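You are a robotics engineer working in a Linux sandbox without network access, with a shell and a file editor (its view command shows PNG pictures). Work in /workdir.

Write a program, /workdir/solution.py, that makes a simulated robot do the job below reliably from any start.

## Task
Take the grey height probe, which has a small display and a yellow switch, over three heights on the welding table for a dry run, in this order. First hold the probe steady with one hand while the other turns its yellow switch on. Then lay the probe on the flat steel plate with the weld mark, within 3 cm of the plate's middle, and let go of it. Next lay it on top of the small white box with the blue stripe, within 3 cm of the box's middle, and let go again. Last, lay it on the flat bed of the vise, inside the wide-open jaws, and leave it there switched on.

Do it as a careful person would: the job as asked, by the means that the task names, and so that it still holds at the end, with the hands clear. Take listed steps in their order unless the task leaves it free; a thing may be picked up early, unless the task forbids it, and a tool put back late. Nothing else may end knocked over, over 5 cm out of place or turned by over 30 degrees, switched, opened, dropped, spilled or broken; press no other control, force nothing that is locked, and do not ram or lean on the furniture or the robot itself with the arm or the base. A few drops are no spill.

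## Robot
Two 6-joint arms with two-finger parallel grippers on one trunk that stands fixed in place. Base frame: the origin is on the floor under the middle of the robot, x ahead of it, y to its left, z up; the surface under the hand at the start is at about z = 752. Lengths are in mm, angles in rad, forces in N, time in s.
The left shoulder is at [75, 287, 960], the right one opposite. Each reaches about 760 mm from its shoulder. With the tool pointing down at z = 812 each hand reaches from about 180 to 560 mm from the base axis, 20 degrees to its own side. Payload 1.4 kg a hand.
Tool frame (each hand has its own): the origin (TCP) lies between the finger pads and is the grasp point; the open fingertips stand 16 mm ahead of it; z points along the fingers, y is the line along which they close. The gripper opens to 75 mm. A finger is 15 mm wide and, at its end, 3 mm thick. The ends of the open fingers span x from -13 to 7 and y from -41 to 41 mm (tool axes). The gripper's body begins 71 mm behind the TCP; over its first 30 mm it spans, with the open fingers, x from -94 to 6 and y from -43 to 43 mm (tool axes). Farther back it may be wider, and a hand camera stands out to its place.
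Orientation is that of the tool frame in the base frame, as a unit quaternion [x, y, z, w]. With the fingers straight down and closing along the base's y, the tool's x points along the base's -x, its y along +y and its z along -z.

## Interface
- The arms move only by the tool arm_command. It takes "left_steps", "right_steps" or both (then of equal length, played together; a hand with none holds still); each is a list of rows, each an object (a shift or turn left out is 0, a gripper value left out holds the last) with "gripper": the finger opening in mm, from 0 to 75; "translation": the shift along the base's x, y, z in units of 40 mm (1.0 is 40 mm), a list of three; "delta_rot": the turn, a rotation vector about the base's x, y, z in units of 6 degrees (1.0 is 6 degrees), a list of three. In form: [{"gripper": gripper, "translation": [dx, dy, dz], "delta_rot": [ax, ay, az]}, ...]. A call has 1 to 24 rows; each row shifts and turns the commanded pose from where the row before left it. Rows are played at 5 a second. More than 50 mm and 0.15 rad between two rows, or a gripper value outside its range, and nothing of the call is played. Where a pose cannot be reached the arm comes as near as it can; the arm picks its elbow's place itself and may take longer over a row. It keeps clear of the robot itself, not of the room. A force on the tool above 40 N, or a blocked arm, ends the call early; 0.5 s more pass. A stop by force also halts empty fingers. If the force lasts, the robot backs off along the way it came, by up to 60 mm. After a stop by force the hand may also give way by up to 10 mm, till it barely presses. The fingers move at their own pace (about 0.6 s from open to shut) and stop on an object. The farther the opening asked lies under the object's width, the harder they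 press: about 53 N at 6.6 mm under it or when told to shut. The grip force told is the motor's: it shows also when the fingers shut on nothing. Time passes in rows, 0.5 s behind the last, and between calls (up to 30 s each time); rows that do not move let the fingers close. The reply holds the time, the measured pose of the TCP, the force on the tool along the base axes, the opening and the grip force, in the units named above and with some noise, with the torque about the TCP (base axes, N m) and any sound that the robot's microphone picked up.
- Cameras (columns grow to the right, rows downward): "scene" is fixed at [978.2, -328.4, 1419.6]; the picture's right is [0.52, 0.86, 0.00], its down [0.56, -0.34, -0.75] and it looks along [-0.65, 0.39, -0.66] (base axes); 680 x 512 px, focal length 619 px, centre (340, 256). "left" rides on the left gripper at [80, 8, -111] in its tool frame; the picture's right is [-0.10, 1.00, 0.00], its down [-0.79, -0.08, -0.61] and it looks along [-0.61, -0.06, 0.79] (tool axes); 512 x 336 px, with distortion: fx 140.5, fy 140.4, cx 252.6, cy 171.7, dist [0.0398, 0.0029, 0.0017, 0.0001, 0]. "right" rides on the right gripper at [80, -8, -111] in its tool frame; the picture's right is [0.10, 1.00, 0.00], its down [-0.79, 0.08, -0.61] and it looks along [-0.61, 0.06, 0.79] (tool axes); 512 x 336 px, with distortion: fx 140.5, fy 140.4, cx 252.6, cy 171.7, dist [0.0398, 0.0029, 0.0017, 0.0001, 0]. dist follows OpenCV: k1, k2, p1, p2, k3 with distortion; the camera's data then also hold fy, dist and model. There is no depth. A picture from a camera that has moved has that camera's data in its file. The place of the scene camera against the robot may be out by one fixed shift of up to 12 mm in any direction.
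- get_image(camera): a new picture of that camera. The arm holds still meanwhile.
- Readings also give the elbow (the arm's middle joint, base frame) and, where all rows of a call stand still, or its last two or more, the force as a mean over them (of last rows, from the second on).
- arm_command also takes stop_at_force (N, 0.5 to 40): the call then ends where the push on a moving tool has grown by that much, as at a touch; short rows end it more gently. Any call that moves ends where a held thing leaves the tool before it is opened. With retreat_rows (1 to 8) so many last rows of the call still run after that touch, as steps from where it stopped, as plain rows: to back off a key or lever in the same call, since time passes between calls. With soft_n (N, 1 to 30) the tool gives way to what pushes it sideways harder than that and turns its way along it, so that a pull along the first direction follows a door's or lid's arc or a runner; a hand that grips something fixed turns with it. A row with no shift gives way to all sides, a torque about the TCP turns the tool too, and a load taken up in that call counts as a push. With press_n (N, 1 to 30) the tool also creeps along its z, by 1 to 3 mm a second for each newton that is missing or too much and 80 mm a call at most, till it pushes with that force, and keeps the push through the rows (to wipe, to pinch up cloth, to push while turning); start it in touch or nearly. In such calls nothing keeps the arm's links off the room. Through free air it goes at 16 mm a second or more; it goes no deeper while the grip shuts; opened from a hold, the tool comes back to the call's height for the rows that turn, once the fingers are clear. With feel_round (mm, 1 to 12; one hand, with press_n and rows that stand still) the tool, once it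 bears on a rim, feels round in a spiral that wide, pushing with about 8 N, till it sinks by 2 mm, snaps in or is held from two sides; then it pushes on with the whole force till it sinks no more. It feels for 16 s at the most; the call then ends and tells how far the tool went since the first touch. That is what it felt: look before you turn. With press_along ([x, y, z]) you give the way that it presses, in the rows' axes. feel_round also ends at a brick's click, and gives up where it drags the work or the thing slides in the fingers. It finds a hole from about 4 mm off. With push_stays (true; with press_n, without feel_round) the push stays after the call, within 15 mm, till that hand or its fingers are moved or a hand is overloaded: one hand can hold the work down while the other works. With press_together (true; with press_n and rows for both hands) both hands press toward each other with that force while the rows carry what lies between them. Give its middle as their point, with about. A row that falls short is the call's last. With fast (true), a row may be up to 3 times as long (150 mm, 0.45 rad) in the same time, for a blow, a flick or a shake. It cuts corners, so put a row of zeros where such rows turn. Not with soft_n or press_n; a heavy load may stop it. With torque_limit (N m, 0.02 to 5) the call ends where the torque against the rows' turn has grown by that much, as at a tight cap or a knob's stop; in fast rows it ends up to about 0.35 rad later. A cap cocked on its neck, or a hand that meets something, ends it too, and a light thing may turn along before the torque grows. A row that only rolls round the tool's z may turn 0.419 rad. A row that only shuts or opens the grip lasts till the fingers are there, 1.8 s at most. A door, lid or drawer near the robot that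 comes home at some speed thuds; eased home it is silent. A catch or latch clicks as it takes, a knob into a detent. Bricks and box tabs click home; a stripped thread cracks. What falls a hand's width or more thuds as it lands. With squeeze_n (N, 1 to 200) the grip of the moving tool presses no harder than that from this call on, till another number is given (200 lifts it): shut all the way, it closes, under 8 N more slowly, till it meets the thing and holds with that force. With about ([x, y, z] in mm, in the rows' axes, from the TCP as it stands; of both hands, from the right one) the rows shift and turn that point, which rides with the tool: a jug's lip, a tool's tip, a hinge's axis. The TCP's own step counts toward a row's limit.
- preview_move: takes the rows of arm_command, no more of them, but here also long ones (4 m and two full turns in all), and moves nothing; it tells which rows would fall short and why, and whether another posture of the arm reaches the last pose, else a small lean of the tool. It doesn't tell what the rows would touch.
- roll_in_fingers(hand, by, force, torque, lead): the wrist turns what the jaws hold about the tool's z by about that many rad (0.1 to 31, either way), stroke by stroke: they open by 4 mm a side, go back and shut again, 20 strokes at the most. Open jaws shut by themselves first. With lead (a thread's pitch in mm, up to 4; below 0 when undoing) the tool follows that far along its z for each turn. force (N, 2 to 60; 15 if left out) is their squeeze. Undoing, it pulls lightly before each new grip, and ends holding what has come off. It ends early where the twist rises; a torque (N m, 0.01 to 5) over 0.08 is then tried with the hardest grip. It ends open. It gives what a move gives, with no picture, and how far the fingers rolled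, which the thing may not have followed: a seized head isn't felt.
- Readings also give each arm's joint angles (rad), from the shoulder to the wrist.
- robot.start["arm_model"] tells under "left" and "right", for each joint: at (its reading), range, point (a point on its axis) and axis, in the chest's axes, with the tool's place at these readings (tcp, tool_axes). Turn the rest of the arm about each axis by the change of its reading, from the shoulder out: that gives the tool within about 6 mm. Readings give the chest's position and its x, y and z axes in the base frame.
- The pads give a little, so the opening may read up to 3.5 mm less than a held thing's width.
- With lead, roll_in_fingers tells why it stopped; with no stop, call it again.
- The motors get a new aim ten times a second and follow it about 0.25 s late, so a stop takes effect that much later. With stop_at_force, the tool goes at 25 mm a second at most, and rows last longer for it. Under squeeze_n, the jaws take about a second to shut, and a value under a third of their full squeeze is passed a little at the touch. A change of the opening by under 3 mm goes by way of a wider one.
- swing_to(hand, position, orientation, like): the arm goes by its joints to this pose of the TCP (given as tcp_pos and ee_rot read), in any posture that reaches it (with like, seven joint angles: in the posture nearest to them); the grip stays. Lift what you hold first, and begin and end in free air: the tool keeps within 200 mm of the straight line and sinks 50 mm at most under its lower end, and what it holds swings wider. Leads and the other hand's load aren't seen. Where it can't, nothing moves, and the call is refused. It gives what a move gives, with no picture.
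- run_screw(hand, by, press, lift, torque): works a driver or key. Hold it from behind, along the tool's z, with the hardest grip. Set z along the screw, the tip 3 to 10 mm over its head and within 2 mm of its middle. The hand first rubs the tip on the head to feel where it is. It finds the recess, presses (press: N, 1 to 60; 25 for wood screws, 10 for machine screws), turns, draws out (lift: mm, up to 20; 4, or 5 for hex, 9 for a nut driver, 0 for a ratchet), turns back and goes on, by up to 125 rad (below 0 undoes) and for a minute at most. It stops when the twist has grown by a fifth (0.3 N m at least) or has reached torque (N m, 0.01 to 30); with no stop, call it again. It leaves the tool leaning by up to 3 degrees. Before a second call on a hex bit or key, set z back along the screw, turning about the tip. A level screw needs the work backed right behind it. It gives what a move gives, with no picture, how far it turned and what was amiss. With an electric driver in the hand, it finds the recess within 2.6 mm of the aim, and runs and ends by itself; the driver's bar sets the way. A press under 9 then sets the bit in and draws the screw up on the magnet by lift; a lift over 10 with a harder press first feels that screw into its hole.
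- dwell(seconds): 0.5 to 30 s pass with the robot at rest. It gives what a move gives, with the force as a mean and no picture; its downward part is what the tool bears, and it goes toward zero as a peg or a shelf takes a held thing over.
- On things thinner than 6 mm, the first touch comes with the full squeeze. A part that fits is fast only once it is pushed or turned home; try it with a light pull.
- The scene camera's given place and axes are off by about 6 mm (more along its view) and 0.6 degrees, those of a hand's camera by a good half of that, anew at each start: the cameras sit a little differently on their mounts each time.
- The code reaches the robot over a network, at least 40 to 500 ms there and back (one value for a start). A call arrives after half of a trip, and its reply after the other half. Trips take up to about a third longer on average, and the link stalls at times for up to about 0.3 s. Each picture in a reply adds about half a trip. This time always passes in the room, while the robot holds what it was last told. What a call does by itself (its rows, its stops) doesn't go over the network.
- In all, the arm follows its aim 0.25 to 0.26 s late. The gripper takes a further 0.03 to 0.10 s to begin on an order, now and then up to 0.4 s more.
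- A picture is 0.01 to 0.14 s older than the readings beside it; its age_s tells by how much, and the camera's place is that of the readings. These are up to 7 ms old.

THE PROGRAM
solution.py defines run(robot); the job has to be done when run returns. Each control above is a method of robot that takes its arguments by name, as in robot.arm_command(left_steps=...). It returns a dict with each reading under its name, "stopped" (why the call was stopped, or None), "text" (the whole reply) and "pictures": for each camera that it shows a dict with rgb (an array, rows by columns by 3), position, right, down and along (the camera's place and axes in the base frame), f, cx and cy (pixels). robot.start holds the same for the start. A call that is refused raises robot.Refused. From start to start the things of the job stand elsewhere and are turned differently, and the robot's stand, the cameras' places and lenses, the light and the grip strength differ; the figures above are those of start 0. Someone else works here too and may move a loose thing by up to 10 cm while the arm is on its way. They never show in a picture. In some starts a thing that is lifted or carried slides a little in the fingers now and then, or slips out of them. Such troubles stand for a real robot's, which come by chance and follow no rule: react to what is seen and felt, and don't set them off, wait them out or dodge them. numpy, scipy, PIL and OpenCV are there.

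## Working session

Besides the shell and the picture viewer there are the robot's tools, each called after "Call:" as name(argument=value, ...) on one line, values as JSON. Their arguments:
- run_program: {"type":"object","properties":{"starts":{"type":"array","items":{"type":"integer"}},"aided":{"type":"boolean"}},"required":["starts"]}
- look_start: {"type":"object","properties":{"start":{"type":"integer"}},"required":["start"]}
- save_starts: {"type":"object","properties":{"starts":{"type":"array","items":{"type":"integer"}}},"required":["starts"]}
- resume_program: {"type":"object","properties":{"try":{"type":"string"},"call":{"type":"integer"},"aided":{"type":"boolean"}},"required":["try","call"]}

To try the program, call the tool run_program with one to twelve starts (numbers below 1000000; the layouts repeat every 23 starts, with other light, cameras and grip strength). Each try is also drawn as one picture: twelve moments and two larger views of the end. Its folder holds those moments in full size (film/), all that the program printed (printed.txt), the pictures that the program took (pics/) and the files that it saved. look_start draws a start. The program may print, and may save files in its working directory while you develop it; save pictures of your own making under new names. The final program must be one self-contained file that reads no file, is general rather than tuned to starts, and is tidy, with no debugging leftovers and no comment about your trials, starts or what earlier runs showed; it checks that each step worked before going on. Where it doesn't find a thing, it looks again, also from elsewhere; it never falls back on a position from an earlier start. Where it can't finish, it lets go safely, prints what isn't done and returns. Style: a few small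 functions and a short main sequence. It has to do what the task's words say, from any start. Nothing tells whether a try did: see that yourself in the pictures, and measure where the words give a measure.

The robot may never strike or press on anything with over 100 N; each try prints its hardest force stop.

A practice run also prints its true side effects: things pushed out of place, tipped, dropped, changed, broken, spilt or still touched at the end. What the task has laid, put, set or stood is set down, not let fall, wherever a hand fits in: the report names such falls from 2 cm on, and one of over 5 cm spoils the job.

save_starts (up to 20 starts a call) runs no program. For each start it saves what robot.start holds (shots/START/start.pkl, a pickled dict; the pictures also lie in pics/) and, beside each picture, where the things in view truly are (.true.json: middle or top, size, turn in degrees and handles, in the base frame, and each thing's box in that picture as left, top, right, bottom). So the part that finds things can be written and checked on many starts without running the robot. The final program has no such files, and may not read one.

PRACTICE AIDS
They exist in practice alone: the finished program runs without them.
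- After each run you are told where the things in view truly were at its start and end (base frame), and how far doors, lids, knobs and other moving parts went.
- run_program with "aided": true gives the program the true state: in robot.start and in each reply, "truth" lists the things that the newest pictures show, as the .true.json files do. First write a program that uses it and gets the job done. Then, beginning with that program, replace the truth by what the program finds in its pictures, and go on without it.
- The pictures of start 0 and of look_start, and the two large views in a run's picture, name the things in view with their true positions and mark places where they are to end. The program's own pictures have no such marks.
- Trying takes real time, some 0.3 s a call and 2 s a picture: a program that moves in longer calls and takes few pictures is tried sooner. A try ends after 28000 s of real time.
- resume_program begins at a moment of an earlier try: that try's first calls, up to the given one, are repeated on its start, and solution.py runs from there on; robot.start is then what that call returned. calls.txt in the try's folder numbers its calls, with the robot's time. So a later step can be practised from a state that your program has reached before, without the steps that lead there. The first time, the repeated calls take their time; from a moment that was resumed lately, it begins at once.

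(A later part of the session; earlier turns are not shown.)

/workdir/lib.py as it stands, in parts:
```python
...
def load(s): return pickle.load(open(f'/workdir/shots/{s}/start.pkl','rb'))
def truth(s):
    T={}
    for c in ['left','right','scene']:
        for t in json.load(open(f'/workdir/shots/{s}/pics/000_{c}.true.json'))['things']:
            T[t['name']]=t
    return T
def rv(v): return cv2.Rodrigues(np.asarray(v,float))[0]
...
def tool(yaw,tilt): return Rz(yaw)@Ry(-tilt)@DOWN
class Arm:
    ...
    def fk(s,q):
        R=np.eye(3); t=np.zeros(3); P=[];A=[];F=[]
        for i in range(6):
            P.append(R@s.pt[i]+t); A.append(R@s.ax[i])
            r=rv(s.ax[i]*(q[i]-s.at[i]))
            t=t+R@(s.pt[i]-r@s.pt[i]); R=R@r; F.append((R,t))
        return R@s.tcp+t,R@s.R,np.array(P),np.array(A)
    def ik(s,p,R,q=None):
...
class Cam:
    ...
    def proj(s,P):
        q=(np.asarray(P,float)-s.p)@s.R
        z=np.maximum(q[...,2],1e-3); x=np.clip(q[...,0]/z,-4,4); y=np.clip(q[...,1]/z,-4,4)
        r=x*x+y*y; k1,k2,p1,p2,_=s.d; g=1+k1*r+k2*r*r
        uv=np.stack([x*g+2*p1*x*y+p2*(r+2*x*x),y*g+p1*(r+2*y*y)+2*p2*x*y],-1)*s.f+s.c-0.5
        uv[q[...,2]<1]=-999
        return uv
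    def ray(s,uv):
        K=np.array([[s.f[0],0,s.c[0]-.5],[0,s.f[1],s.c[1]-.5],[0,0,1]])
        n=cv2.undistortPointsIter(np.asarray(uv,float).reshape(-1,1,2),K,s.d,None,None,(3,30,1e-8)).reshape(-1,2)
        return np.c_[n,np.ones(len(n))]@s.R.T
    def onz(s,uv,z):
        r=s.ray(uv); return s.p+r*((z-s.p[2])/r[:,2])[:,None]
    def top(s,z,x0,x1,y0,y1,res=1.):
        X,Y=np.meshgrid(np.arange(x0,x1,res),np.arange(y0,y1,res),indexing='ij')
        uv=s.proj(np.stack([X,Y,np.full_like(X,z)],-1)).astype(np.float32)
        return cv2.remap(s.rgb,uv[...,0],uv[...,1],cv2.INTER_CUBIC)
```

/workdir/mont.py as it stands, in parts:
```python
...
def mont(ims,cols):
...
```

View /workdir/tmp/a.png

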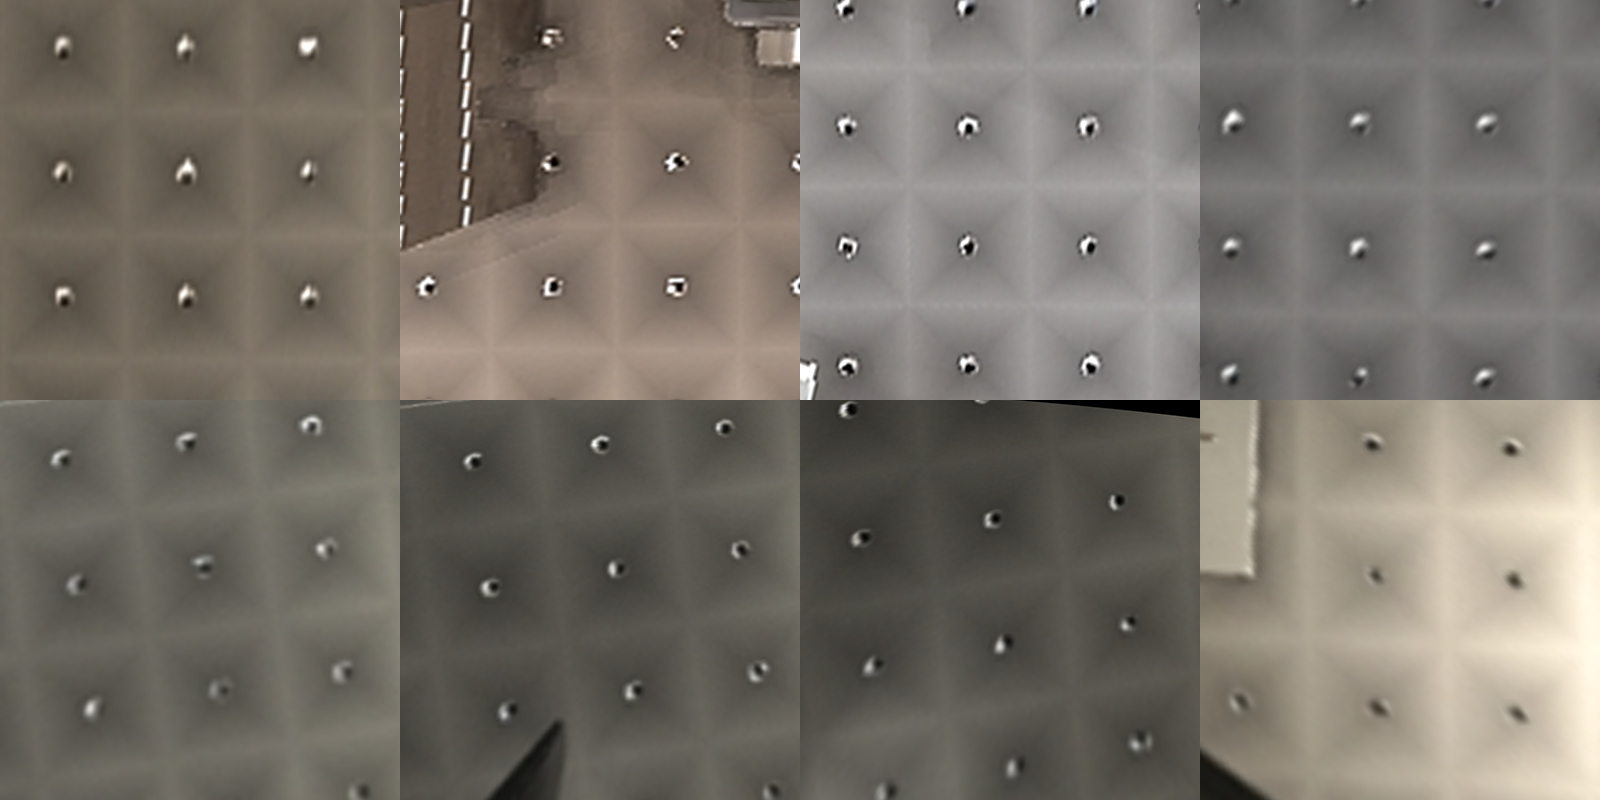

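```bash
cd /workdir; cat > grid.py <<'E'
from lib import *
import copy
TZ=752.
def holes(c,x0,x1,y0,y1,res=1.25):
    g=cv2.cvtColor(c.top(TZ,x0,x1,y0,y1,res),cv2.COLOR_RGB2GRAY)
    med=cv2.medianBlur(g,13).astype(np.float32)
    dev=np.abs(g-med)/(med+25)
    e=cv2.GaussianBlur(dev,(0,0),2.6/res)
    r=np.hypot(*np.mgrid[-12:13,-12:13])*res
    ring=((r>9)&(r<15)).astype(np.float32)
    around=cv2.filter2D(dev,-1,ring/ring.sum())
    i,j=np.nonzero((e==cv2.dilate(e,np.ones((17,17))))&(e>0.025)&(e>4*around))
    uv=c.proj(np.c_[x0+i*res,y0+j*res,np.full(len(i),TZ)])
    h,w=c.rgb.shape[:2]
    return uv[(uv>3).all(1)&(uv<[w-4,h-4]).all(1)]
def moved(c,x):
    d=copy.copy(c); d.R=rv(x[:3])@c.R; d.p=c.p+x[3:6]; return d
def fit(c,uv,span,dz,pivot=None):
    rays=c.ray(uv)
    a=np.radians(np.arange(-span,span+.1,1.5 if span>3 else .4))
    W=np.stack(np.meshgrid(a,a,a),-1).reshape(-1,3)
    Rs=Rot.from_rotvec(W).as_matrix()
    r=np.einsum('kij,nj->kni',Rs,rays)
    best=(0,)
    for h in dz:
        hh=np.full(len(W),c.p[2]+h-TZ)
        if pivot is not None: hh=(Rs@(c.p-pivot))[:,2]+pivot[2]+h-TZ
        xy=r[...,:2]/-r[...,2:]*hh[:,None,None]
        ph=np.exp(2j*np.pi*xy/50).sum(1)
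        s=np.abs(ph).sum(1); k=s.argmax()
        if s[k]>best[0]: best=(s[k],W[k],hh[k]+TZ-c.p[2],np.angle(ph[k])*50/2/np.pi)
    _,w,h,ph=best
    x=np.r_[w,0,0,h]; phase=c.p[:2]+ph
    for tol in [8,5,3.5]:
        d=moved(c,x); P=d.onz(uv,TZ)[:,:2]
        G=np.round((P-phase)/50)*50+phase
        ok=np.linalg.norm(P-G,axis=1)<tol
        if ok.sum()<6: return None
        s=least_squares(lambda x:(moved(c,x).onz(uv[ok],TZ)[:,:2]-G[ok]).ravel(),x,loss='soft_l1',x_scale=[.01]*3+[1]*3)
        x=s.x
    d=moved(c,x)
    return d,phase,ok.sum(),np.sqrt((s.fun**2).mean())
E
python3 -c "
from grid import *
import time
for s in range(40):
    c=Cam(load(s)['pictures']['scene']); T=truth(s)
    t=time.time(); uv=holes(c,200,900,-550,550)
    d,ph,n,rms=fit(c,uv,2.4,[-24,-16,-8,0,8,16,24])
    hsv=cv2.cvtColor(c.rgb,cv2.COLOR_RGB2HSV)
    m=(hsv[...,0]>17)&(hsv[...,0]<35)&(hsv[...,1]>120)&(hsv[...,2]>70)
    sw=np.array(T['probe switch']['centre']); u=c.proj(sw)
    i,j=np.nonzero(m); k=np.hypot(j-u[0],i-u[1])<25; u=np.array([j[k].mean(),i[k].mean()])
    e=d.onz(u,789)[0]-sw
    print(s,len(uv),n,round(rms,2),'rot',np.degrees(cv2.Rodrigues(d.R@c.R.T)[0].ravel()),'dp',d.p-c.p,'raw err',(c.onz(u,789)[0]-sw)[:2],'fit err',e[:2],'true phase',(ph-e[:2])%50,round(time.time()-t,2))
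"
```

```text
0 205 124 0.68 rot [ 0.23 -0.15 -0.27] dp [16.34  6.36  1.27] raw err [ 1.43 -5.92] fit err [20.02  5.79] true phase [20.13 21.61] 0.52
1 252 188 0.68 rot [0.39 0.07 0.45] dp [ 1.46  7.99 11.02] raw err [ 14.22 -15.46] fit err [1.93 4.92] true phase [20.63 21.4 ] 0.58
2 152 92 0.64 rot [-0.12  0.08  0.35] dp [-0.41  2.28  0.54] raw err [2.37 7.95] fit err [-2.4   6.65] true phase [20.94 23.2 ] 0.35
3 249 150 0.79 rot [-0.17  0.47  0.28] dp [2.02 6.17 8.26] raw err [ 2.17 -1.94] fit err [ 1.09 -2.14] true phase [22.16 17.45] 0.51
4 186 114 0.68 rot [ 0.31 -0.49 -0.3 ] dp [ 6.04 -7.29 15.65] raw err [  5.85 -13.9 ] fit err [  6.36 -13.59] true phase [21.35 19.05] 0.41
5 242 169 0.77 rot [-0.54  0.33  0.1 ] dp [-1.47 -0.01  3.38] raw err [ 6.31 15.49] fit err [1.88 3.27] true phase [23.47 17.52] 0.52
6 182 144 0.62 rot [ 0.33 -0.24 -0.35] dp [-3.65  1.99  2.26] raw err [-0.6  -6.86] fit err [-2.31  2.47] true phase [20.48 19.06] 0.4
7 185 123 1.04 rot [0. 0. 0.] dp [0. 0. 0.] raw err [-5.   3.9] fit err [-5.   3.9] true phase [17.62 20.36] 0.4
8 247 181 0.68 rot [-0.67  0.4   0.07] dp [0.69 5.1  2.64] raw err [ 6.26 11.4 ] fit err [-0.29  6.67] true phase [21.07 19.8 ] 0.49
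9 269 187 0.99 rot [0. 0. 0.] dp [0. 0. 0.] raw err [1.51 0.81] fit err [1.51 0.81] true phase [24.04 19.67] 0.58
10 236 153 0.73 rot [0.09 0.13 0.07] dp [-0.35 -0.07 10.68] raw err [-1.78  1.65] fit err [-0.35 -4.75] true phase [24.78 17.99] 0.49
11 241 159 0.81 rot [ 0.3  -0.23  0.16] dp [-5.24  0.52 10.08] raw err [ -0.75 -16.76] fit err [-7.66 -4.7 ] true phase [22.07 20.79] 0.5
12 183 109 0.67 rot [-0.2   0.28 -0.03] dp [20.58  7.91  9.87] raw err [11.92 -0.62] fit err [22.38 14.78] true phase [21.37 20.61] 0.38
13 254 172 0.71 rot [ 0.34  0.58 -0.15] dp [4.99 2.38 8.22] raw err [9.07 3.01] fit err [5.17 7.44] true phase [24.32 18.07] 0.52
14 227 163 0.7 rot [ 0.66  0.05 -0.34] dp [-6.78 -9.1   3.72] raw err [  2.01 -19.51] fit err [-11.79 -12.5 ] true phase [23.81 20.11] 0.47
15 242 182 0.75 rot [ 0.3  -0.2   0.02] dp [-2.14  1.11  3.33] raw err [-0.21 -8.62] fit err [-1.89 -1.03] true phase [21.54 20.49] 0.48
16 211 132 0.77 rot [ 0.67  1.05 -0.77] dp [-19.14   2.95  -1.47] raw err [ 20.52 -26.73] fit err [-23.09  -0.72] true phase [21.42 20.09] 0.45
17 311 199 0.91 rot [-0.3   0.86 -0.06] dp [0.88 6.36 9.34] raw err [7.82 1.74] fit err [-5.78  9.21] true phase [21.91 20.19] 0.6
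18 170 126 0.68 rot [-0.    0.84 -0.04] dp [-4.16 -0.97 13.  ] raw err [ 21.61 -12.88] fit err [-7.25 -0.32] true phase [21.13 21.12] 0.36
19 194 118 0.61 rot [0.33 0.67 0.05] dp [-12.84   1.48  12.78] raw err [10.65 -3.17] fit err [-18.57  -0.84] true phase [20.65 19.69] 0.4
20 179 125 0.73 rot [-0.08  0.04  0.5 ] dp [-13.07  -7.12 -12.3 ] raw err [11.67  1.8 ] fit err [  0.06 -18.46] true phase [20.8  21.09] 0.36
21 171 130 0.71 rot [ 0.22 -0.68 -0.11] dp [-4.15 -4.21  2.71] raw err [-6.51 -6.12] fit err [ 0.41 -6.64] true phase [20.43 20.09] 0.37
22 212 151 0.64 rot [-0.27  0.19  0.78] dp [ 2.6  -2.07 -1.38] raw err [9.39 9.1 ] fit err [11.86 -1.34] true phase [20.18 19.25] 0.41
23 202 135 0.7 rot [0.05 0.09 0.2 ] dp [-11.32  -1.51  11.19] raw err [ 4.91 -0.2 ] fit err [-13.91   3.75] true phase [20.66 20.73] 0.41
24 183 134 0.69 rot [ 0.09  0.15 -0.28] dp [ 3.76 -0.29 -1.57] raw err [  9.01 -10.66] fit err [13.41 -7.77] true phase [21.28 20.17] 0.4
25 130 79 0.74 rot [-0.55  0.22 -0.15] dp [ 0.71 -3.81  3.13] raw err [ 7.   -1.77] fit err [  6.76 -10.75] true phase [19.78 22.37] 0.3
26 154 89 0.63 rot [-0.27  0.26 -0.71] dp [-6.05 -4.41 12.36] raw err [  7.   -14.33] fit err [-11.09  -7.04] true phase [21.3  20.38] 0.36
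27 175 98 0.7 rot [ 0.05 -0.63 -0.41] dp [ 2.23 -1.04  6.72] raw err [-2.84 -8.03] fit err [ 3.52 -6.32] true phase [20.63 20.48] 0.4
28 167 103 0.59 rot [ 0.72 -0.95 -0.35] dp [24.56  2.63  1.4 ] raw err [-15.53 -14.51] fit err [24.23 -0.55] true phase [21.15 20.6 ] 0.34
29 164 113 0.59 rot [-0.14 -0.11 -0.07] dp [-1.6  -4.94  0.99] raw err [13.67  7.94] fit err [13.84  1.61] true phase [20.72 20.26] 0.37
30 196 125 0.65 rot [-0.01 -0.03  0.1 ] dp [-5.31  1.49  4.12] raw err [-5.89  5.08] fit err [-11.82   4.1 ] true phase [21.94 19.31] 0.43
31 298 194 0.94 rot [-0.14 -0.07  0.23] dp [ 2.45 10.27  3.31] raw err [-10.57   2.55] fit err [-2.08  9.14] true phase [26.44 17.15] 0.64
32 165 111 0.67 rot [-0.39 -0.95 -0.03] dp [5.09 0.25 7.6 ] raw err [-18.79   2.28] fit err [-1.24 -1.83] true phase [21.11 19.67] 0.4
33 238 155 0.87 rot [-0.07  0.26 -0.05] dp [-2.61  1.4   8.39] raw err [-0.54 -9.69] fit err [-4.41 -4.61] true phase [23.94 20.69] 0.53
34 225 158 0.88 rot [ 0.46 -0.19  0.19] dp [10.89  5.42  2.12] raw err [ -1.05 -14.26] fit err [8.64 0.07] true phase [21.43 22.13] 0.48
35 236 157 0.6 rot [-0.24 -0.46  0.21] dp [-6.05 -4.42 13.69] raw err [-12.44   3.49] fit err [-18.27  -3.  ] true phase [21.7  20.56] 0.5
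36 250 191 0.67 rot [0.33 0.34 0.39] dp [-0.62  1.28  1.94] raw err [ 8.94 -4.63] fit err [-2.13 -0.2 ] true phase [20.68 19.94] 0.51
37 229 162 0.71 rot [-0.26  0.09 -0.71] dp [-0.8  -6.69  4.7 ] raw err [ -0.85 -13.  ] fit err [ -5.7  -10.31] true phase [22.83 19.74] 0.5
38 230 162 0.64 rot [ 0.06  0.62 -0.04] dp [ 0.67 -0.8  10.83] raw err [20.01  0.69] fit err [-2.87  6.95] true phase [21.31 19.57] 0.48
39 189 125 0.71 rot [ 0.18  0.16 -0.28] dp [-7.66 -1.98  5.03] raw err [ 8.66 -7.34] fit err [-4.8  -3.14] true phase [20.4  20.05] 0.41
```

```bash
cd /workdir; python3 -c "
from grid import *
import time
D=[]
for s in range(40):
    c=Cam(load(s)['pictures']['scene'])
    uv=holes(c,200,900,-550,550)
    d,ph,n,rms=fit(c,uv,2.4,[-24,-16,-8,0,8,16,24])
    dp=d.p-c.p; dp[:2]=(dp[:2]+np.array([20.5,20])-ph+25)%50-25; D.append(dp)
D=np.array(D); print(D.mean(0),D.std(0),np.abs(D).max(0))
L=pickle.load(open('runs/003_start4/log.pkl','rb'))
for k,(t,h,r,last) in enumerate(L):
    if h=='scene': continue
    c=Cam(r['pictures'][h]); p=np.array(last[h+'_tcp_pos']); R=Rot.from_quat(last[h+'_ee_rot']).as_matrix()
    t0=time.time()
    uv=holes(c,c.p[0]-150,c.p[0]+400,c.p[1]-350,c.p[1]+350)
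    f=fit(c,uv,9,[-12,-6,0,6,12],p)
    if f is None: print(k,len(uv),None); continue
    d,ph,n,rms=f
    dR=d.R@c.R.T
    e=d.p+dR@(p-c.p)-p; e[:2]=(e[:2]+np.array([20.5,20])-ph+25)%50-25
    print(k,h[0],p.round(),np.array(last[h+'_joint angles']),len(uv),n,round(rms,2),'rot',np.degrees(cv2.Rodrigues(dR)[0].ravel()).round(1),'tcp err',e.round(1),round(time.time()-t0,2))
"
```

```text
[-0.79  1.08  5.24] [5.34 4.54 5.49] [15.65 10.86 15.65]
0 l [397. 198. 951.] [0.26 0.48 0.   1.35 1.31 1.58 0.26] 99 64 1.05 rot [ 2.8 -0.7 -7.6] tcp err [-3.9 -3.3  0.6] 0.18
1 l [403. 198. 886.] [0.26 0.53 0.   1.53 1.07 1.58 0.26] 101 57 0.95 rot [ 2.9 -0.8 -7.6] tcp err [-4.6 -3.9  1.2] 0.18
2 l [403. 198. 834.] [0.26 0.59 0.   1.64 0.89 1.58 0.26] 103 51 0.86 rot [ 2.9 -0.6 -7.7] tcp err [-3.8 -3.8  1.4] 0.2
3 l [396. 201. 875.] [0.26 0.53 0.   1.57 1.05 1.58 0.26] 101 61 1.01 rot [ 2.7 -0.9 -7.8] tcp err [-3.7 -3.3  0.5] 0.19
4 l [448. 199. 882.] [0.23 0.71 0.   1.25 1.17 1.58 0.23] 109 57 0.88 rot [ 2.7 -0.5 -7.7] tcp err [-3.6 -3.8  0.9] 0.2
5 l [401. 203. 877.] [0.25 0.54 0.   1.55 1.06 1.58 0.25] 108 57 0.82 rot [ 2.7 -0.5 -7.5] tcp err [-3.2 -1.6  0.9] 0.2
6 l [400. 152. 883.] [0.37 0.58 0.   1.47 1.09 1.58 0.37] 99 62 1.08 rot [ 2.8 -1.  -7.4] tcp err [-2.  -2.4  0.9] 0.18
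7 l [400. 200. 877.] [0.26 0.55 0.   1.53 1.07 1.58 0.26] 102 57 0.97 rot [ 2.7 -0.6 -7.7] tcp err [-4.  -3.1  0.8] 0.19
8 l [400. 199. 878.] [0.33 0.12 0.   2.15 0.38 1.72 0.28] 71 51 1.11 rot [ 5.7 -0.6 -5.4] tcp err [-4.6 -1.3  2. ] 0.14
9 l [398. 200. 882.] [0.26 0.52 0.   1.56 1.06 1.57 0.26] 105 57 0.9 rot [ 2.9 -0.7 -7.7] tcp err [-3.4 -3.8  1. ] 0.18
10 l [400. 201. 879.] [ 0.33  0.53  0.    1.56  1.06  1.57 -0.36] 87 43 0.79 rot [ 2.8 -0.9 -7.5] tcp err [-1.9  0.3  1.4] 0.16
11 l [400. 199. 880.] [0.26 0.53 0.   1.55 1.06 1.57 0.25] 105 56 1.03 rot [ 2.7 -0.8 -7.8] tcp err [-4.1 -3.2  0.9] 0.19
12 l [610. 137. 903.] [0.32 0.87 0.   0.96 0.72 1.75 0.27] 70 41 1.35 rot [ 6.5 -0.  -4.3] tcp err [-4.8 -5.2  0.8] 0.14
13 l [612. 136. 869.] [0.32 0.89 0.   1.06 0.59 1.75 0.27] 72 41 1.32 rot [ 6.6 -0.1 -4.1] tcp err [-6.1 -6.3  2. ] 0.14
14 l [611. 136. 839.] [0.32 0.92 0.   1.13 0.49 1.75 0.27] 80 41 1.29 rot [ 6.3 -0.  -4.4] tcp err [-5.8 -5.1  1.8] 0.15
15 l [609. 137. 888.] [0.32 0.9  0.   0.95 0.73 1.75 0.27] 73 42 1.25 rot [ 6.4  0.1 -4.4] tcp err [-5.7 -5.3  1. ] 0.14
16 l [353. 101. 878.] [0.6  0.38 0.   1.77 0.82 1.59 0.08] 80 50 0.97 rot [ 3.7 -2.5 -7. ] tcp err [-2.4 -1.   0.6] 0.15
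18 l [351. 102. 878.] [0.6  0.38 0.   1.77 0.82 1.59 0.08] 79 57 1.05 rot [ 3.6 -2.4 -6.9] tcp err [-2.1 -1.1  0.6] 0.15
19 l [351. 102. 878.] [0.6  0.38 0.   1.77 0.82 1.59 0.07] 80 49 1.05 rot [ 3.7 -2.3 -6.9] tcp err [-2.  -1.3  0.9] 0.15
20 r [349. -50. 953.] [0.65 0.57 0.   1.19 1.37 1.57 0.65] 90 47 0.92 rot [-4.   2.   0.5] tcp err [  3.1 -10.1   2.3] 0.15
21 r [353. -48. 886.] [0.64 0.6  0.   1.41 1.12 1.57 0.64] 80 45 0.96 rot [-3.9  1.9  0.6] tcp err [  1.1 -12.1   2.9] 0.14
22 r [351. -51. 882.] [0.71 0.64 0.   1.37 1.13 1.57 0.02] 79 28 1.09 rot [-4.4  1.6 -0.1] tcp err [  4.3 -11.9   2.4] 0.15
23 r [349. -51. 876.] [ 0.78  0.63  0.    1.41  1.12  1.57 -0.61] 73 11 1.65 rot [0.3 6.7 4.8] tcp err [-23.2 -21.5  -7.2] 0.14
24 61 None
25 r [541. -41. 866.] [0.52 1.06 0.   0.68 1.06 1.77 0.45] 72 15 1.75 rot [-4.4 -2.7 -0.9] tcp err [ 19.6 -15.7 -11.2] 0.14
```

```bash
cd /workdir; cat > handgeo.py <<'E'
from grid import *; from mont import *
import itertools
def snap(c,span,dz,reg,pivot=None):
    uv=holes(c,*reg); d,ph,n,rms=fit(c,uv,span,dz,pivot)
    ref=c.p if pivot is None else pivot
    e=d.p+d.R@c.R.T@(ref-c.p)-ref
    e2=(e[:2]+np.array([20.5,20])-ph+25)%50-25
    d.p[:2]+=e2-e[:2]
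    return d,n
def truehand(d,h):
    c=Cam(d['pictures'][h]); p=np.array(d[h+'_tcp_pos']); R=Rot.from_quat(d[h+'_ee_rot']).as_matrix()
    t,n=snap(c,9,[-12,-6,0,6,12],(c.p[0]-150,c.p[0]+450,c.p[1]-400,c.p[1]+400),p)
    dR=t.R@c.R.T
    return t.p+dR@(p-c.p),dR@R,n
def box(x0,x1,y0,y1,z0,z1): return np.array(list(itertools.product([x0,x1],[y0,y1],[z0,z1])),float)
if __name__=='__main__':
    ims=[]
    for s,h in [(10,'right'),(4,'right'),(12,'right'),(2,'right'),(7,'right'),(5,'right')]:
        d=load(s); c,_=snap(Cam(d['pictures']['scene']),2.4,[-24,-16,-8,0,8,16,24],(200,900,-550,550))
        p,R,n=truehand(d,h); print(s,n,p-d[h+'_tcp_pos'])
        # view rectified onto tool planes
        v=R.T@(c.p-p)
        im=(255*(c.rgb[:,:,::-1]/255.)**0.6).astype(np.uint8); K=3
        im=cv2.resize(cv2.copyMakeBorder(im,200,200,200,200,0),None,fx=K,fy=K,interpolation=cv2.INTER_CUBIC)
        def P(q): return ((c.proj(q@R.T+p)+200.5)*K).astype(int)
        for b,col in [(box(-94,6,-43,43,-80,-71),(0,0,255)),(box(-13,7,37.5,41,0,16),(0,255,0)),(box(-13,7,-41,-37.5,0,16),(0,255,0)),(box(-94,6,37.5,65,-58,-50),(255,0,0)),(box(-94,6,-65,-37.5,-58,-50),(255,0,0)),(box(72,102,-23,7,-132,-102),(0,255,255))]:
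            u=P(b)
            for i in range(8):
                for k in (1,2,4):
                    if not i&k: cv2.line(im,tuple(u[i]),tuple(u[i|k]),col,1)
        u=P(np.array([[-20,0,-80.]]))[0]
        ims.append(im[max(0,u[1]-330):u[1]+330,max(0,u[0]-330):u[0]+330])
    cv2.imwrite('tmp/a.png',mont(ims,3))
E
python3 handgeo.py
```

```text
10 63 [-6.28  3.26 -0.97]
4 46 [  3.33 -12.34   1.69]
12 58 [  0.28 -12.75  -8.96]
2 67 [  3.55   4.36 -10.45]
7 60 [ 1.6   5.32 -5.19]
5 75 [-4.39  3.25 -1.01]
```

View /workdir/tmp/a.png

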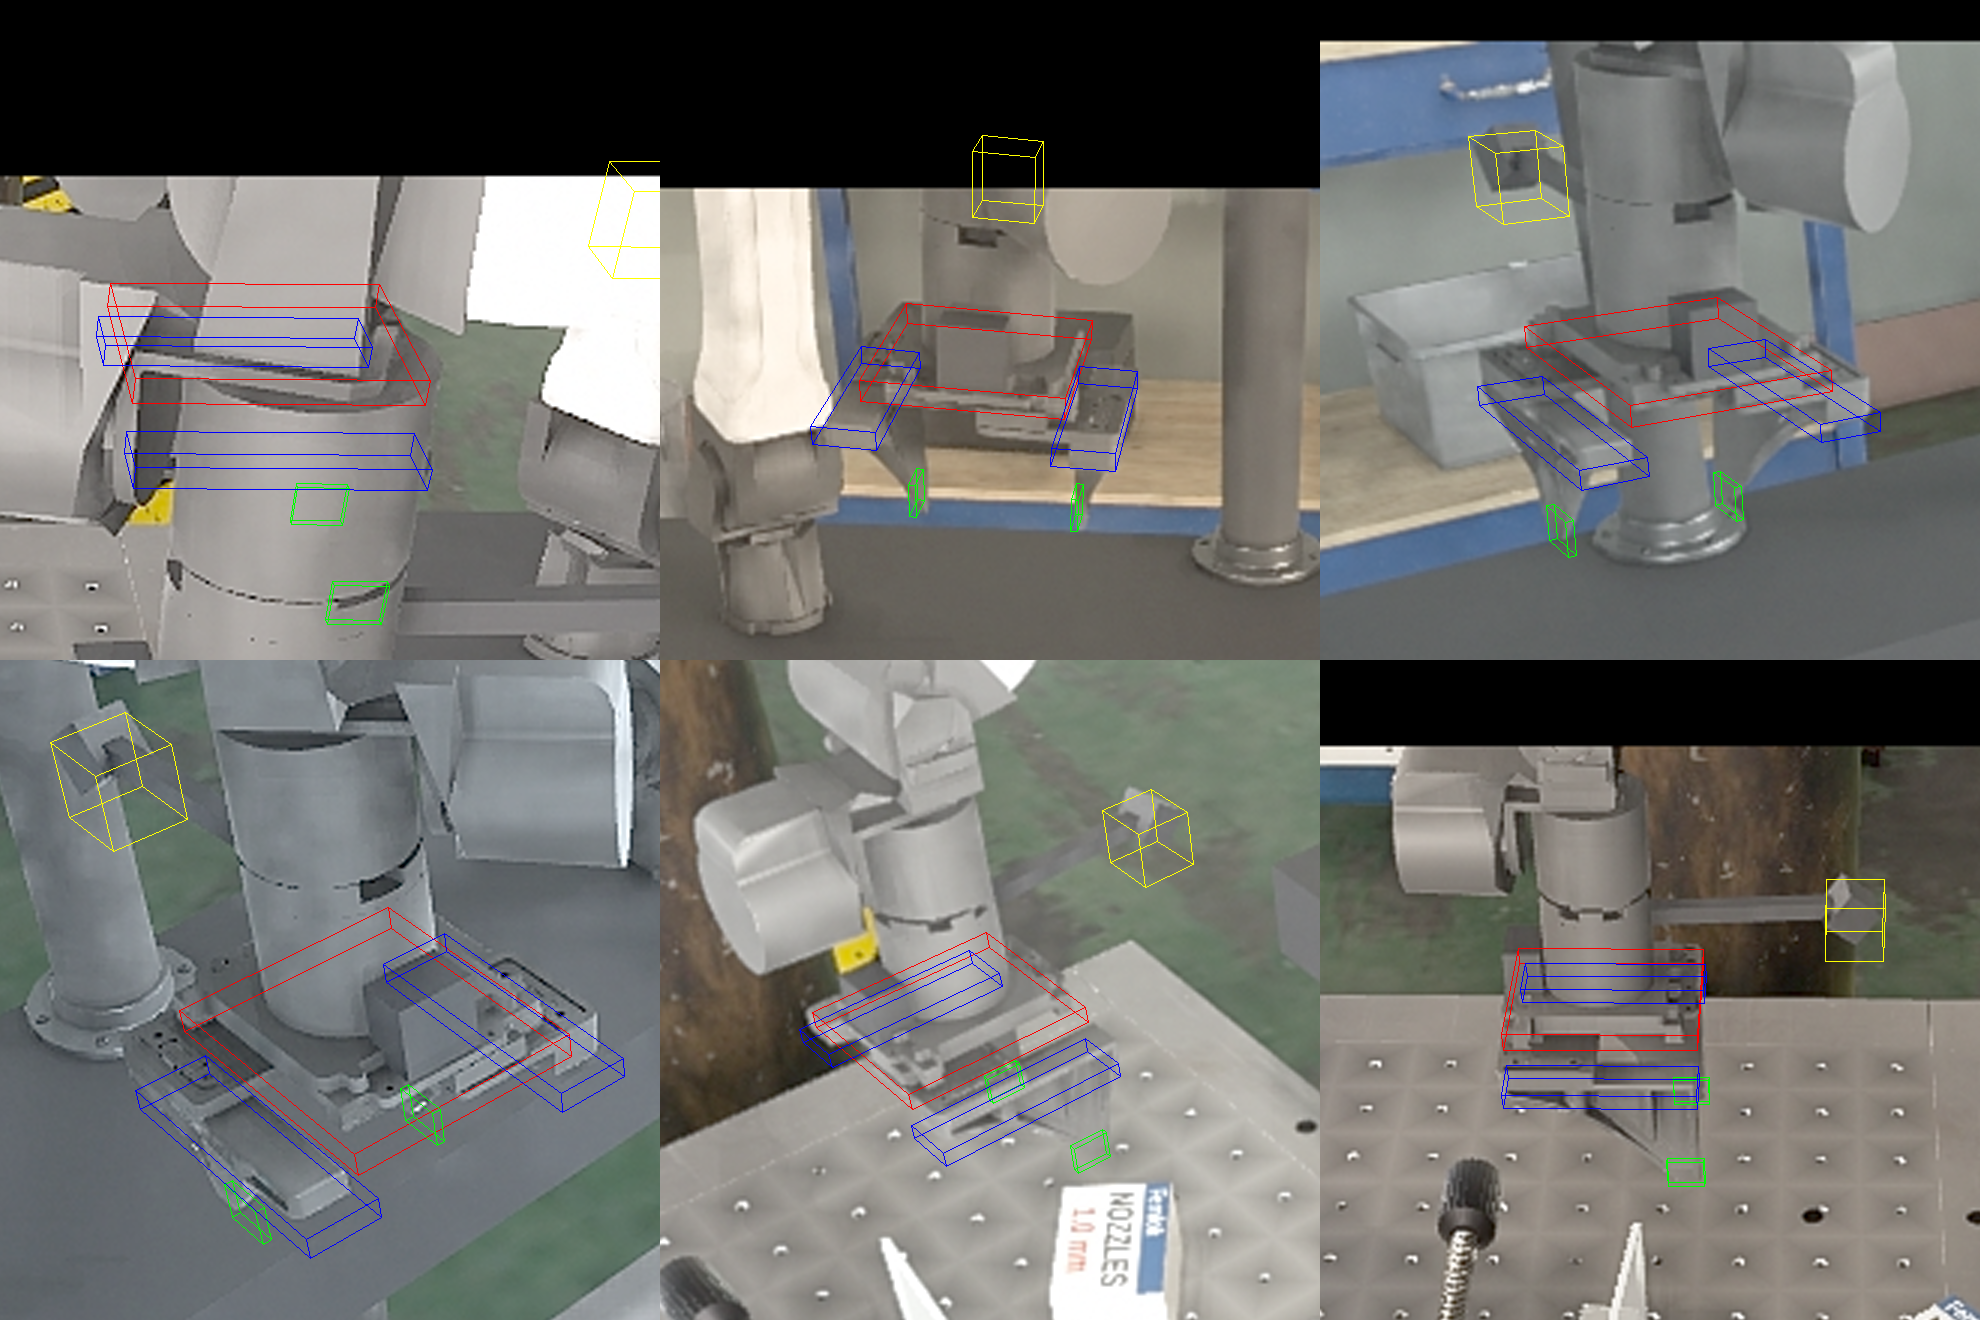

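```bash
cd /workdir; cat > arr.py <<'E'
from lib import *
from scipy.spatial import cKDTree
def boxpts(x0,x1,y0,y1,z0,z1,st=10):
    g=[np.linspace(a,b,max(2,int(np.ceil((b-a)/st))+1)) for a,b in ((x0,x1),(y0,y1),(z0,z1))]
    return np.stack(np.meshgrid(*g),-1).reshape(-1,3)
def cyl(a,b,r):
    a=np.array(a,float);b=np.array(b,float);d=b-a;u=np.cross(d,[.3,.5,.8]);u/=np.linalg.norm(u);v=np.cross(d,u);v/=np.linalg.norm(v)
    t=np.linspace(0,2*np.pi,16,endpoint=False)
    return np.vstack([a+d*s+r*(np.outer(np.cos(t),u)+np.outer(np.sin(t),v)) for s in np.linspace(0,1,int(np.linalg.norm(d)/12)+2)])
def handpts(w):
    P=[boxpts(-94,6,-43,43,-80,-68),cyl([-44,0,-80],[-44,0,-195],29),boxpts(75,97,-18,18,-128,-105),boxpts(-15,80,-8,8,-118,-106),boxpts(-94,-70,-14,14,-105,-80)]
    for sg in (1,-1):
        for z in np.linspace(-60,16,9):
            f=np.clip((16-z)/66,0,1)
            P.append(boxpts(-10-80*f,6,w/2,w/2+3+22*f,z,z)*[1,sg,1])
    return np.vstack(P)
def armpts(a,q,w):
    p,R,P,A=a.fk(q)
    c=p+R@[-44,0,-166.3]; d=A[4]*np.sign(A[4]@(P[4]-c))
    return np.vstack([handpts(w)@R.T+p,cyl(c+d*30,c+d*88,32),cyl(P[3]-A[3]*36,P[3]+A[3]*36,32),cyl(P[3],P[2],30)])
def iks(a,p,R):
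    q0=np.array([0,0.6,1.3,1.0,1.57,0.]); b=a.pt[0]
    phi=np.arctan2(p[1]-b[1],p[0]-b[0]); q0[0]=phi*np.sign(a.ax[0][2])
    q,e=a.ik(p,R,q0)
    m=min((q-a.rng[:,0])[[0,1,3,4,5]].min(),(a.rng[:,1]-q).min())
    return (q if e<1 and m>0.17 and q[2]>0.5 else None)
if __name__=='__main__':
    d=load(0); A={'L':Arm(d,'left'),'R':Arm(d,'right')}; rad=np.radians
    for S in [(400,0),(400,100),(380,170),(450,150),(450,220),(330,230)]:
        res=[]
        for psi in range(-180,180,15):
            u=np.array([np.cos(rad(psi)),np.sin(rad(psi)),0]); sw=np.array([*S,800.]); hp=np.array([*S,772.])+100*u
            for H,T in ['LR','RL']:
                hs=[]
                for yo,t in [(0,-25),(180,40)]:
                    q=iks(A[H],hp,tool(rad(psi+yo),rad(t)))
                    if q is not None: hs.append((yo,t,cKDTree(armpts(A[H],q,60))))
                if not hs: continue
                for to in [90,-90,0,180]:
                    for tt in [-25,-12,0,30,42]:
                        qs=[iks(A[T],sw,tool(rad(psi+to-k),rad(tt))) for k in (0,65,30)]
                        if any(q is None for q in qs): continue
                        pts=np.vstack([armpts(A[T],q,25 if to%180 else 35) for q in qs])
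                        for yo,t,tree in hs:
                            res.append((round(tree.query(pts,distance_upper_bound=80)[0].min()),psi,'hold',H,yo,t,'turn',to,tt))
        res.sort(reverse=True); print(S)
        seen={}
        for r in res:
            if r[0]>12: seen.setdefault(r[3:8],[]).append((r[1],r[8],r[0]))
        for k,v in seen.items(): print('  ',k,v[:9])
E
time python3 arr.py
```

```text
(400, 0)
   ('R', 180, 40, 'turn', 180) [(-105, -12, 24)]
   ('L', 180, 40, 'turn', 0) [(135, 42, 23), (120, 42, 23), (105, 42, 23), (90, 42, 23), (75, 42, 23), (60, 42, 23)]
   ('R', 180, 40, 'turn', 0) [(-60, 42, 23)]
   ('R', 180, 40, 'turn', -90) [(165, -12, 21)]
   ('R', 180, 40, 'turn', 90) [(-60, 42, 21), (-75, 42, 21), (-90, 42, 21), (-105, 42, 21), (-120, 42, 21), (-135, 42, 21), (-150, 42, 21)]
(400, 100)
   ('R', 180, 40, 'turn', 180) [(-90, -25, 35), (165, -12, 24), (-105, -12, 24), (-150, -12, 24), (-165, -12, 24), (-180, -12, 24), (-120, -12, 23), (-135, -12, 23)]
   ('L', 180, 40, 'turn', 0) [(120, 42, 23), (105, 42, 23), (90, 42, 23), (75, 42, 23)]
   ('R', 180, 40, 'turn', -90) [(165, -12, 21), (-180, -25, 21)]
   ('R', 180, 40, 'turn', 90) [(-60, 42, 21), (-75, 42, 21), (-90, 42, 21), (-105, 42, 21), (-120, 42, 21), (-135, 42, 21)]
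(380, 170)
   ('R', 180, 40, 'turn', 180) [(-90, -25, 35), (-105, -25, 35), (-90, -12, 24), (-105, -12, 24), (-150, -12, 24), (-165, -12, 24), (-180, -12, 24), (-120, -12, 23), (-135, -12, 23)]
   ('L', 180, 40, 'turn', 0) [(120, 42, 23), (105, 42, 23), (90, 42, 23)]
   ('R', 180, 40, 'turn', 90) [(-60, 42, 21), (-75, 42, 21), (-90, 42, 21), (-105, 42, 21), (-120, 42, 21), (-135, 42, 21)]
   ('R', 180, 40, 'turn', -90) [(-180, -12, 21), (-180, -25, 21)]
   ('R', 0, -25, 'turn', -90) [(-180, -25, 20)]
(450, 150)
   ('R', 180, 40, 'turn', 180) [(-90, -12, 24), (-105, -12, 24), (-150, -12, 24), (-120, -12, 23)]
   ('L', 180, 40, 'turn', 0) [(105, 42, 23), (90, 42, 23)]
   ('R', 180, 40, 'turn', 90) [(-75, 42, 21), (-90, 42, 21), (-105, 42, 21), (-120, 42, 21), (-135, 42, 21)]
   ('R', 180, 40, 'turn', -90) [(-180, -12, 21)]
(450, 220)
   ('R', 180, 40, 'turn', 180) [(-90, -12, 24), (-105, -12, 24), (-150, -12, 24), (-165, -12, 24), (-120, -12, 23), (-135, -12, 23)]
   ('R', 180, 40, 'turn', 90) [(-90, 42, 21), (-105, 42, 21), (-120, 42, 21)]
   ('R', 180, 40, 'turn', -90) [(-165, -12, 21)]
(330, 230)
   ('R', 180, 40, 'turn', 180) [(-75, -25, 35), (-90, -25, 35), (-105, -25, 35), (-120, -25, 35), (-135, -25, 35), (-150, -25, 35), (-165, -25, 35), (-180, -25, 35), (-75, -12, 24)]
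   ('L', 180, 40, 'turn', 0) [(105, 42, 23)]
   ('R', 180, 40, 'turn', 90) [(-60, 42, 21), (-75, 42, 21), (-90, 42, 21), (-105, 42, 21), (-120, 42, 21)]
   ('R', 180, 40, 'turn', -90) [(-165, -12, 21), (-165, -25, 21), (-180, -12, 21), (-180, -25, 21)]
   ('R', 0, -25, 'turn', 180) [(-180, -25, 21)]
   ('R', 0, -25, 'turn', -90) [(-180, -25, 21)]
real	0m57.094s
user	0m57.066s
sys	0m0.054s
```

```bash
cd /workdir; python3 -c "
from lib import *
d=load(4); a=Arm(d,'left'); rad=np.radians
L=pickle.load(open('runs/003_start4/log.pkl','rb'))
cm=[([400,200,950],0,0),([400,200,880],0,0),([400,200,830],0,0),([400,200,880],0,0),([450,200,880],0,0),([400,200,880],0,0),([400,150,880],0,0),([400,200,880],0,0),([400,200,880],0,30),([400,200,880],0,0),([400,200,880],-40,0),([400,200,880],0,0),([610,135,900],0,35),([610,135,860],0,35),([610,135,830],0,35),([610,135,900],0,35),([350,100,880],-30,10)]
qp=a.at
for (p,y,t),l in zip(cm,L):
    last=l[3]; q=np.array(last['left_joint angles'])[[0,1,3,4,5,6]]
    qc,e=a.ik(np.array(p,float),tool(rad(y),rad(t)),q)
    pp,RR,_,_=a.fk(q)
    print(p,y,t,'move',((qc-qp)*1000).round(),'err',((q-qc)*1000).round(),'fk-read',(pp-last['left_tcp_pos']).round(1)); qp=qc
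print(L[24][3]['text']); print(L[25][3]['text'][-300:])
"
```

```text
[400, 200, 950] 0 0 move [-203.  344. -152. -188.   -8. -206.] err [  9. -15.  15.  -6.   5.   5.] fk-read [ 0.1 -0.2  0.5]
[400, 200, 880] 0 0 move [   0.   40.  220. -260.   -0.    0.] err [  5.  -6. -19.  10.   7.   2.] fk-read [ 0.3 -0.   0.1]
[400, 200, 830] 0 0 move [   0.   68.  104. -171.    0.   -0.] err [  5.  -5. -11.   3.   7.   2.] fk-read [-0.2 -0.1  0.1]
[400, 200, 880] 0 0 move [  -0.  -68. -103.  171.    0.   -0.] err [ 3.  1. 18. -9.  7.  2.] fk-read [0.4 0.3 0.5]
[450, 200, 880] 0 0 move [ -28.  197. -321.  124.   -0.  -28.] err [  5. -18.  21. -11.   7.   5.] fk-read [0.3 0.2 0.3]
[400, 200, 880] 0 0 move [  28. -197.  321. -124.   -0.   28.] err [-5. 12. -5. -1.  5. -9.] fk-read [ 0.2 -0.3  0. ]
[400, 150, 880] 0 0 move [118.  59. -93.  34.   0. 118.] err [ -3. -14.   9.  -1.   5.  -6.] fk-read [ 0.   0.4 -0.1]
[400, 200, 880] 0 0 move [-118.  -59.   93.  -34.    0. -118.] err [  3.  21. -17.  13.   5.   3.] fk-read [-0.1 -0.1  0. ]
[400, 200, 880] 0 30 move [  72. -419.  606. -687.  161.   31.] err [-2. 10. -6.  4. -8. -2.] fk-read [-0.  -0.   0.2]
[400, 200, 880] 0 0 move [ -72.  418. -605.  687. -161.  -31.] err [  3. -13.  11.  -4.   3.   3.] fk-read [0.1 0.1 0.2]
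[400, 200, 880] -40 0 move [  76.   -6.    9.   -3.    0. -622.] err [-3.  4. -1. -0.  2.  6.] fk-read [ 0.1 -0.1 -0. ]
[400, 200, 880] 0 0 move [-76.   6. -10.   3.  -0. 622.] err [ 5.  1. -3.  3.  2. -5.] fk-read [ 0.1 -0.2 -0.1]
[610, 135, 900] 0 35 move [  70.  354. -609. -332.  184.   14.] err [ -7. -16.  18. -11. -10.  -2.] fk-read [0.1 0.1 0.4]
[610, 135, 860] 0 35 move [  -0.   19.  124. -143.    0.   -0.] err [ -5. -15.  -3.   3. -10.  -2.] fk-read [0.  0.5 0.1]
[610, 135, 830] 0 35 move [ -0.  31.  65. -95.  -0.  -0.] err [ -5. -18.  -1.   4. -10.  -2.] fk-read [0.8 0.3 1. ]
[610, 135, 900] 0 35 move [  -0.  -50. -189.  239.   -0.    0.] err [-5. 18.  5. -3. -6. -2.] fk-read [0.1 0.5 0.5]
[350, 100, 880] -30 10 move [ 276. -516.  831.   97. -170. -193.] err [-4.  8. -3. -6.  8.  3.] fk-read [ 0.1 -0.1  0.3]
time: 48.5
left_tcp_pos: [298.3, 298.9, 945.4]
left_ee_rot: [0.0, 1.0, 0.001, -0.006]
left_force: [0.7, -0.1, -2.1]
left_wrist_torque: [0.03, -0.03, 0.01]
left_opening: 74.7
left_finger_force: 0.1
left_joint angles: [0.005, 0.061, 0.0, 1.902, 1.19, 1.573, 0.005]
left_elbow: [95.3, 299.7, 1223.3]
right_tcp_pos: [547.3, -36.1, 929.3]
right_ee_rot: [-0.016, 0.974, 0.01, 0.226]
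right_force: [-3.3, -1.6, -0.5]
right_wrist_torque: [0.06, 0.0, 0.04]
right_opening: 75.1
right_finger_force: 0.1
right_joint angles: [0.522, 1.126, 0.0, 0.311, 1.288, 1.768, 0.447]
right_elbow: [283.6, -170.4, 1075.1]
right hand out of reach, approached as far as the arm can: row 13 (row 13: the arm can't take that pose from this posture; short by 5.0 mm and 0.035 rad)
right joints allow a turn about the tool's z of: [0.175, 0.0]
chest position: [0.1, 0.1, 960.1]
chest axes: [[1.0, 0.0, 0.0], [0.0, 1.0, 0.0], [0.0, 0.0, 1.0]]
ng: 75.1
right_finger_force: 0.1
right_joint angles: [0.518, 1.063, 0.0, 0.677, 1.056, 1.768, 0.445]
right_elbow: [277.4, -175.0, 1088.6]
right joints allow a turn about the tool's z of: [1.571, -2.618]
chest position: [0.1, 0.1, 960.1]
chest axes: [[1.0, 0.0, 0.0], [0.0, 1.0, 0.0], [0.0, 0.0, 1.0]]
```

Call:
save_starts(starts=[40,41,42,43,44,45,46,47,48,49,50,51,52,53,54,55,56,57,58,59])

```text
shots/40: start.pkl, pics/000_scene.true.json, pics/000_right.true.json, pics/000_left.true.json
shots/41: start.pkl, pics/000_scene.true.json, pics/000_right.true.json, pics/000_left.true.json
shots/42: start.pkl, pics/000_scene.true.json, pics/000_right.true.json, pics/000_left.true.json
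shots/43: start.pkl, pics/000_scene.true.json, pics/000_right.true.json, pics/000_left.true.json
shots/44: start.pkl, pics/000_scene.true.json, pics/000_right.true.json, pics/000_left.true.json
shots/45: start.pkl, pics/000_scene.true.json, pics/000_right.true.json, pics/000_left.true.json
shots/46: start.pkl, pics/000_scene.true.json, pics/000_right.true.json, pics/000_left.true.json
shots/47: start.pkl, pics/000_scene.true.json, pics/000_right.true.json, pics/000_left.true.json
shots/48: start.pkl, pics/000_scene.true.json, pics/000_right.true.json, pics/000_left.true.json
shots/49: start.pkl, pics/000_scene.true.json, pics/000_right.true.json, pics/000_left.true.json
shots/50: start.pkl, pics/000_scene.true.json, pics/000_right.true.json, pics/000_left.true.json
shots/51: start.pkl, pics/000_scene.true.json, pics/000_right.true.json, pics/000_left.true.json
shots/52: start.pkl, pics/000_scene.true.json, pics/000_right.true.json, pics/000_left.true.json
shots/53: start.pkl, pics/000_scene.true.json, pics/000_right.true.json, pics/000_left.true.json
shots/54: start.pkl, pics/000_scene.true.json, pics/000_right.true.json, pics/000_left.true.json
shots/55: start.pkl, pics/000_scene.true.json, pics/000_right.true.json, pics/000_left.true.json
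shots/56: start.pkl, pics/000_scene.true.json, pics/000_right.true.json, pics/000_left.true.json
shots/57: start.pkl, pics/000_scene.true.json, pics/000_right.true.json, pics/000_left.true.json
shots/58: start.pkl, pics/000_scene.true.json, pics/000_right.true.json, pics/000_left.true.json
shots/59: start.pkl, pics/000_scene.true.json, pics/000_right.true.json, pics/000_left.true.json
```

Call:
save_starts(starts=[60,61,62,63,64,65,66,67,68,69,70,71,72,73,74,75,76,77,78,79])

```text
shots/60: start.pkl, pics/000_scene.true.json, pics/000_right.true.json, pics/000_left.true.json
shots/61: start.pkl, pics/000_scene.true.json, pics/000_right.true.json, pics/000_left.true.json
shots/62: start.pkl, pics/000_scene.true.json, pics/000_right.true.json, pics/000_left.true.json
shots/63: start.pkl, pics/000_scene.true.json, pics/000_right.true.json, pics/000_left.true.json
shots/64: start.pkl, pics/000_scene.true.json, pics/000_right.true.json, pics/000_left.true.json
shots/65: start.pkl, pics/000_scene.true.json, pics/000_right.true.json, pics/000_left.true.json
shots/66: start.pkl, pics/000_scene.true.json, pics/000_right.true.json, pics/000_left.true.json
shots/67: start.pkl, pics/000_scene.true.json, pics/000_right.true.json, pics/000_left.true.json
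shots/68: start.pkl, pics/000_scene.true.json, pics/000_right.true.json, pics/000_left.true.json
shots/69: start.pkl, pics/000_scene.true.json, pics/000_right.true.json, pics/000_left.true.json
shots/70: start.pkl, pics/000_scene.true.json, pics/000_right.true.json, pics/000_left.true.json
shots/71: start.pkl, pics/000_scene.true.json, pics/000_right.true.json, pics/000_left.true.json
shots/72: start.pkl, pics/000_scene.true.json, pics/000_right.true.json, pics/000_left.true.json
shots/73: start.pkl, pics/000_scene.true.json, pics/000_right.true.json, pics/000_left.true.json
shots/74: start.pkl, pics/000_scene.true.json, pics/000_right.true.json, pics/000_left.true.json
shots/75: start.pkl, pics/000_scene.true.json, pics/000_right.true.json, pics/000_left.true.json
shots/76: start.pkl, pics/000_scene.true.json, pics/000_right.true.json, pics/000_left.true.json
shots/77: start.pkl, pics/000_scene.true.json, pics/000_right.true.json, pics/000_left.true.json
shots/78: start.pkl, pics/000_scene.true.json, pics/000_right.true.json, pics/000_left.true.json
shots/79: start.pkl, pics/000_scene.true.json, pics/000_right.true.json, pics/000_left.true.json
```

Call:
save_starts(starts=[80,81,82,83,84,85,86,87,88,89,90,91,92,93,94,95,96,97,98,99])

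```text
shots/80: start.pkl, pics/000_scene.true.json, pics/000_right.true.json, pics/000_left.true.json
shots/81: start.pkl, pics/000_scene.true.json, pics/000_right.true.json, pics/000_left.true.json
shots/82: start.pkl, pics/000_scene.true.json, pics/000_right.true.json, pics/000_left.true.json
shots/83: start.pkl, pics/000_scene.true.json, pics/000_right.true.json, pics/000_left.true.json
shots/84: start.pkl, pics/000_scene.true.json, pics/000_right.true.json, pics/000_left.true.json
shots/85: start.pkl, pics/000_scene.true.json, pics/000_right.true.json, pics/000_left.true.json
shots/86: start.pkl, pics/000_scene.true.json, pics/000_right.true.json, pics/000_left.true.json
shots/87: start.pkl, pics/000_scene.true.json, pics/000_right.true.json, pics/000_left.true.json
shots/88: start.pkl, pics/000_scene.true.json, pics/000_right.true.json, pics/000_left.true.json
shots/89: start.pkl, pics/000_scene.true.json, pics/000_right.true.json, pics/000_left.true.json
shots/90: start.pkl, pics/000_scene.true.json, pics/000_right.true.json, pics/000_left.true.json
shots/91: start.pkl, pics/000_scene.true.json, pics/000_right.true.json, pics/000_left.true.json
shots/92: start.pkl, pics/000_scene.true.json, pics/000_right.true.json, pics/000_left.true.json
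shots/93: start.pkl, pics/000_scene.true.json, pics/000_right.true.json, pics/000_left.true.json
shots/94: start.pkl, pics/000_scene.true.json, pics/000_right.true.json, pics/000_left.true.json
shots/95: start.pkl, pics/000_scene.true.json, pics/000_right.true.json, pics/000_left.true.json
shots/96: start.pkl, pics/000_scene.true.json, pics/000_right.true.json, pics/000_left.true.json
shots/97: start.pkl, pics/000_scene.true.json, pics/000_right.true.json, pics/000_left.true.json
shots/98: start.pkl, pics/000_scene.true.json, pics/000_right.true.json, pics/000_left.true.json
shots/99: start.pkl, pics/000_scene.true.json, pics/000_right.true.json, pics/000_left.true.json
```

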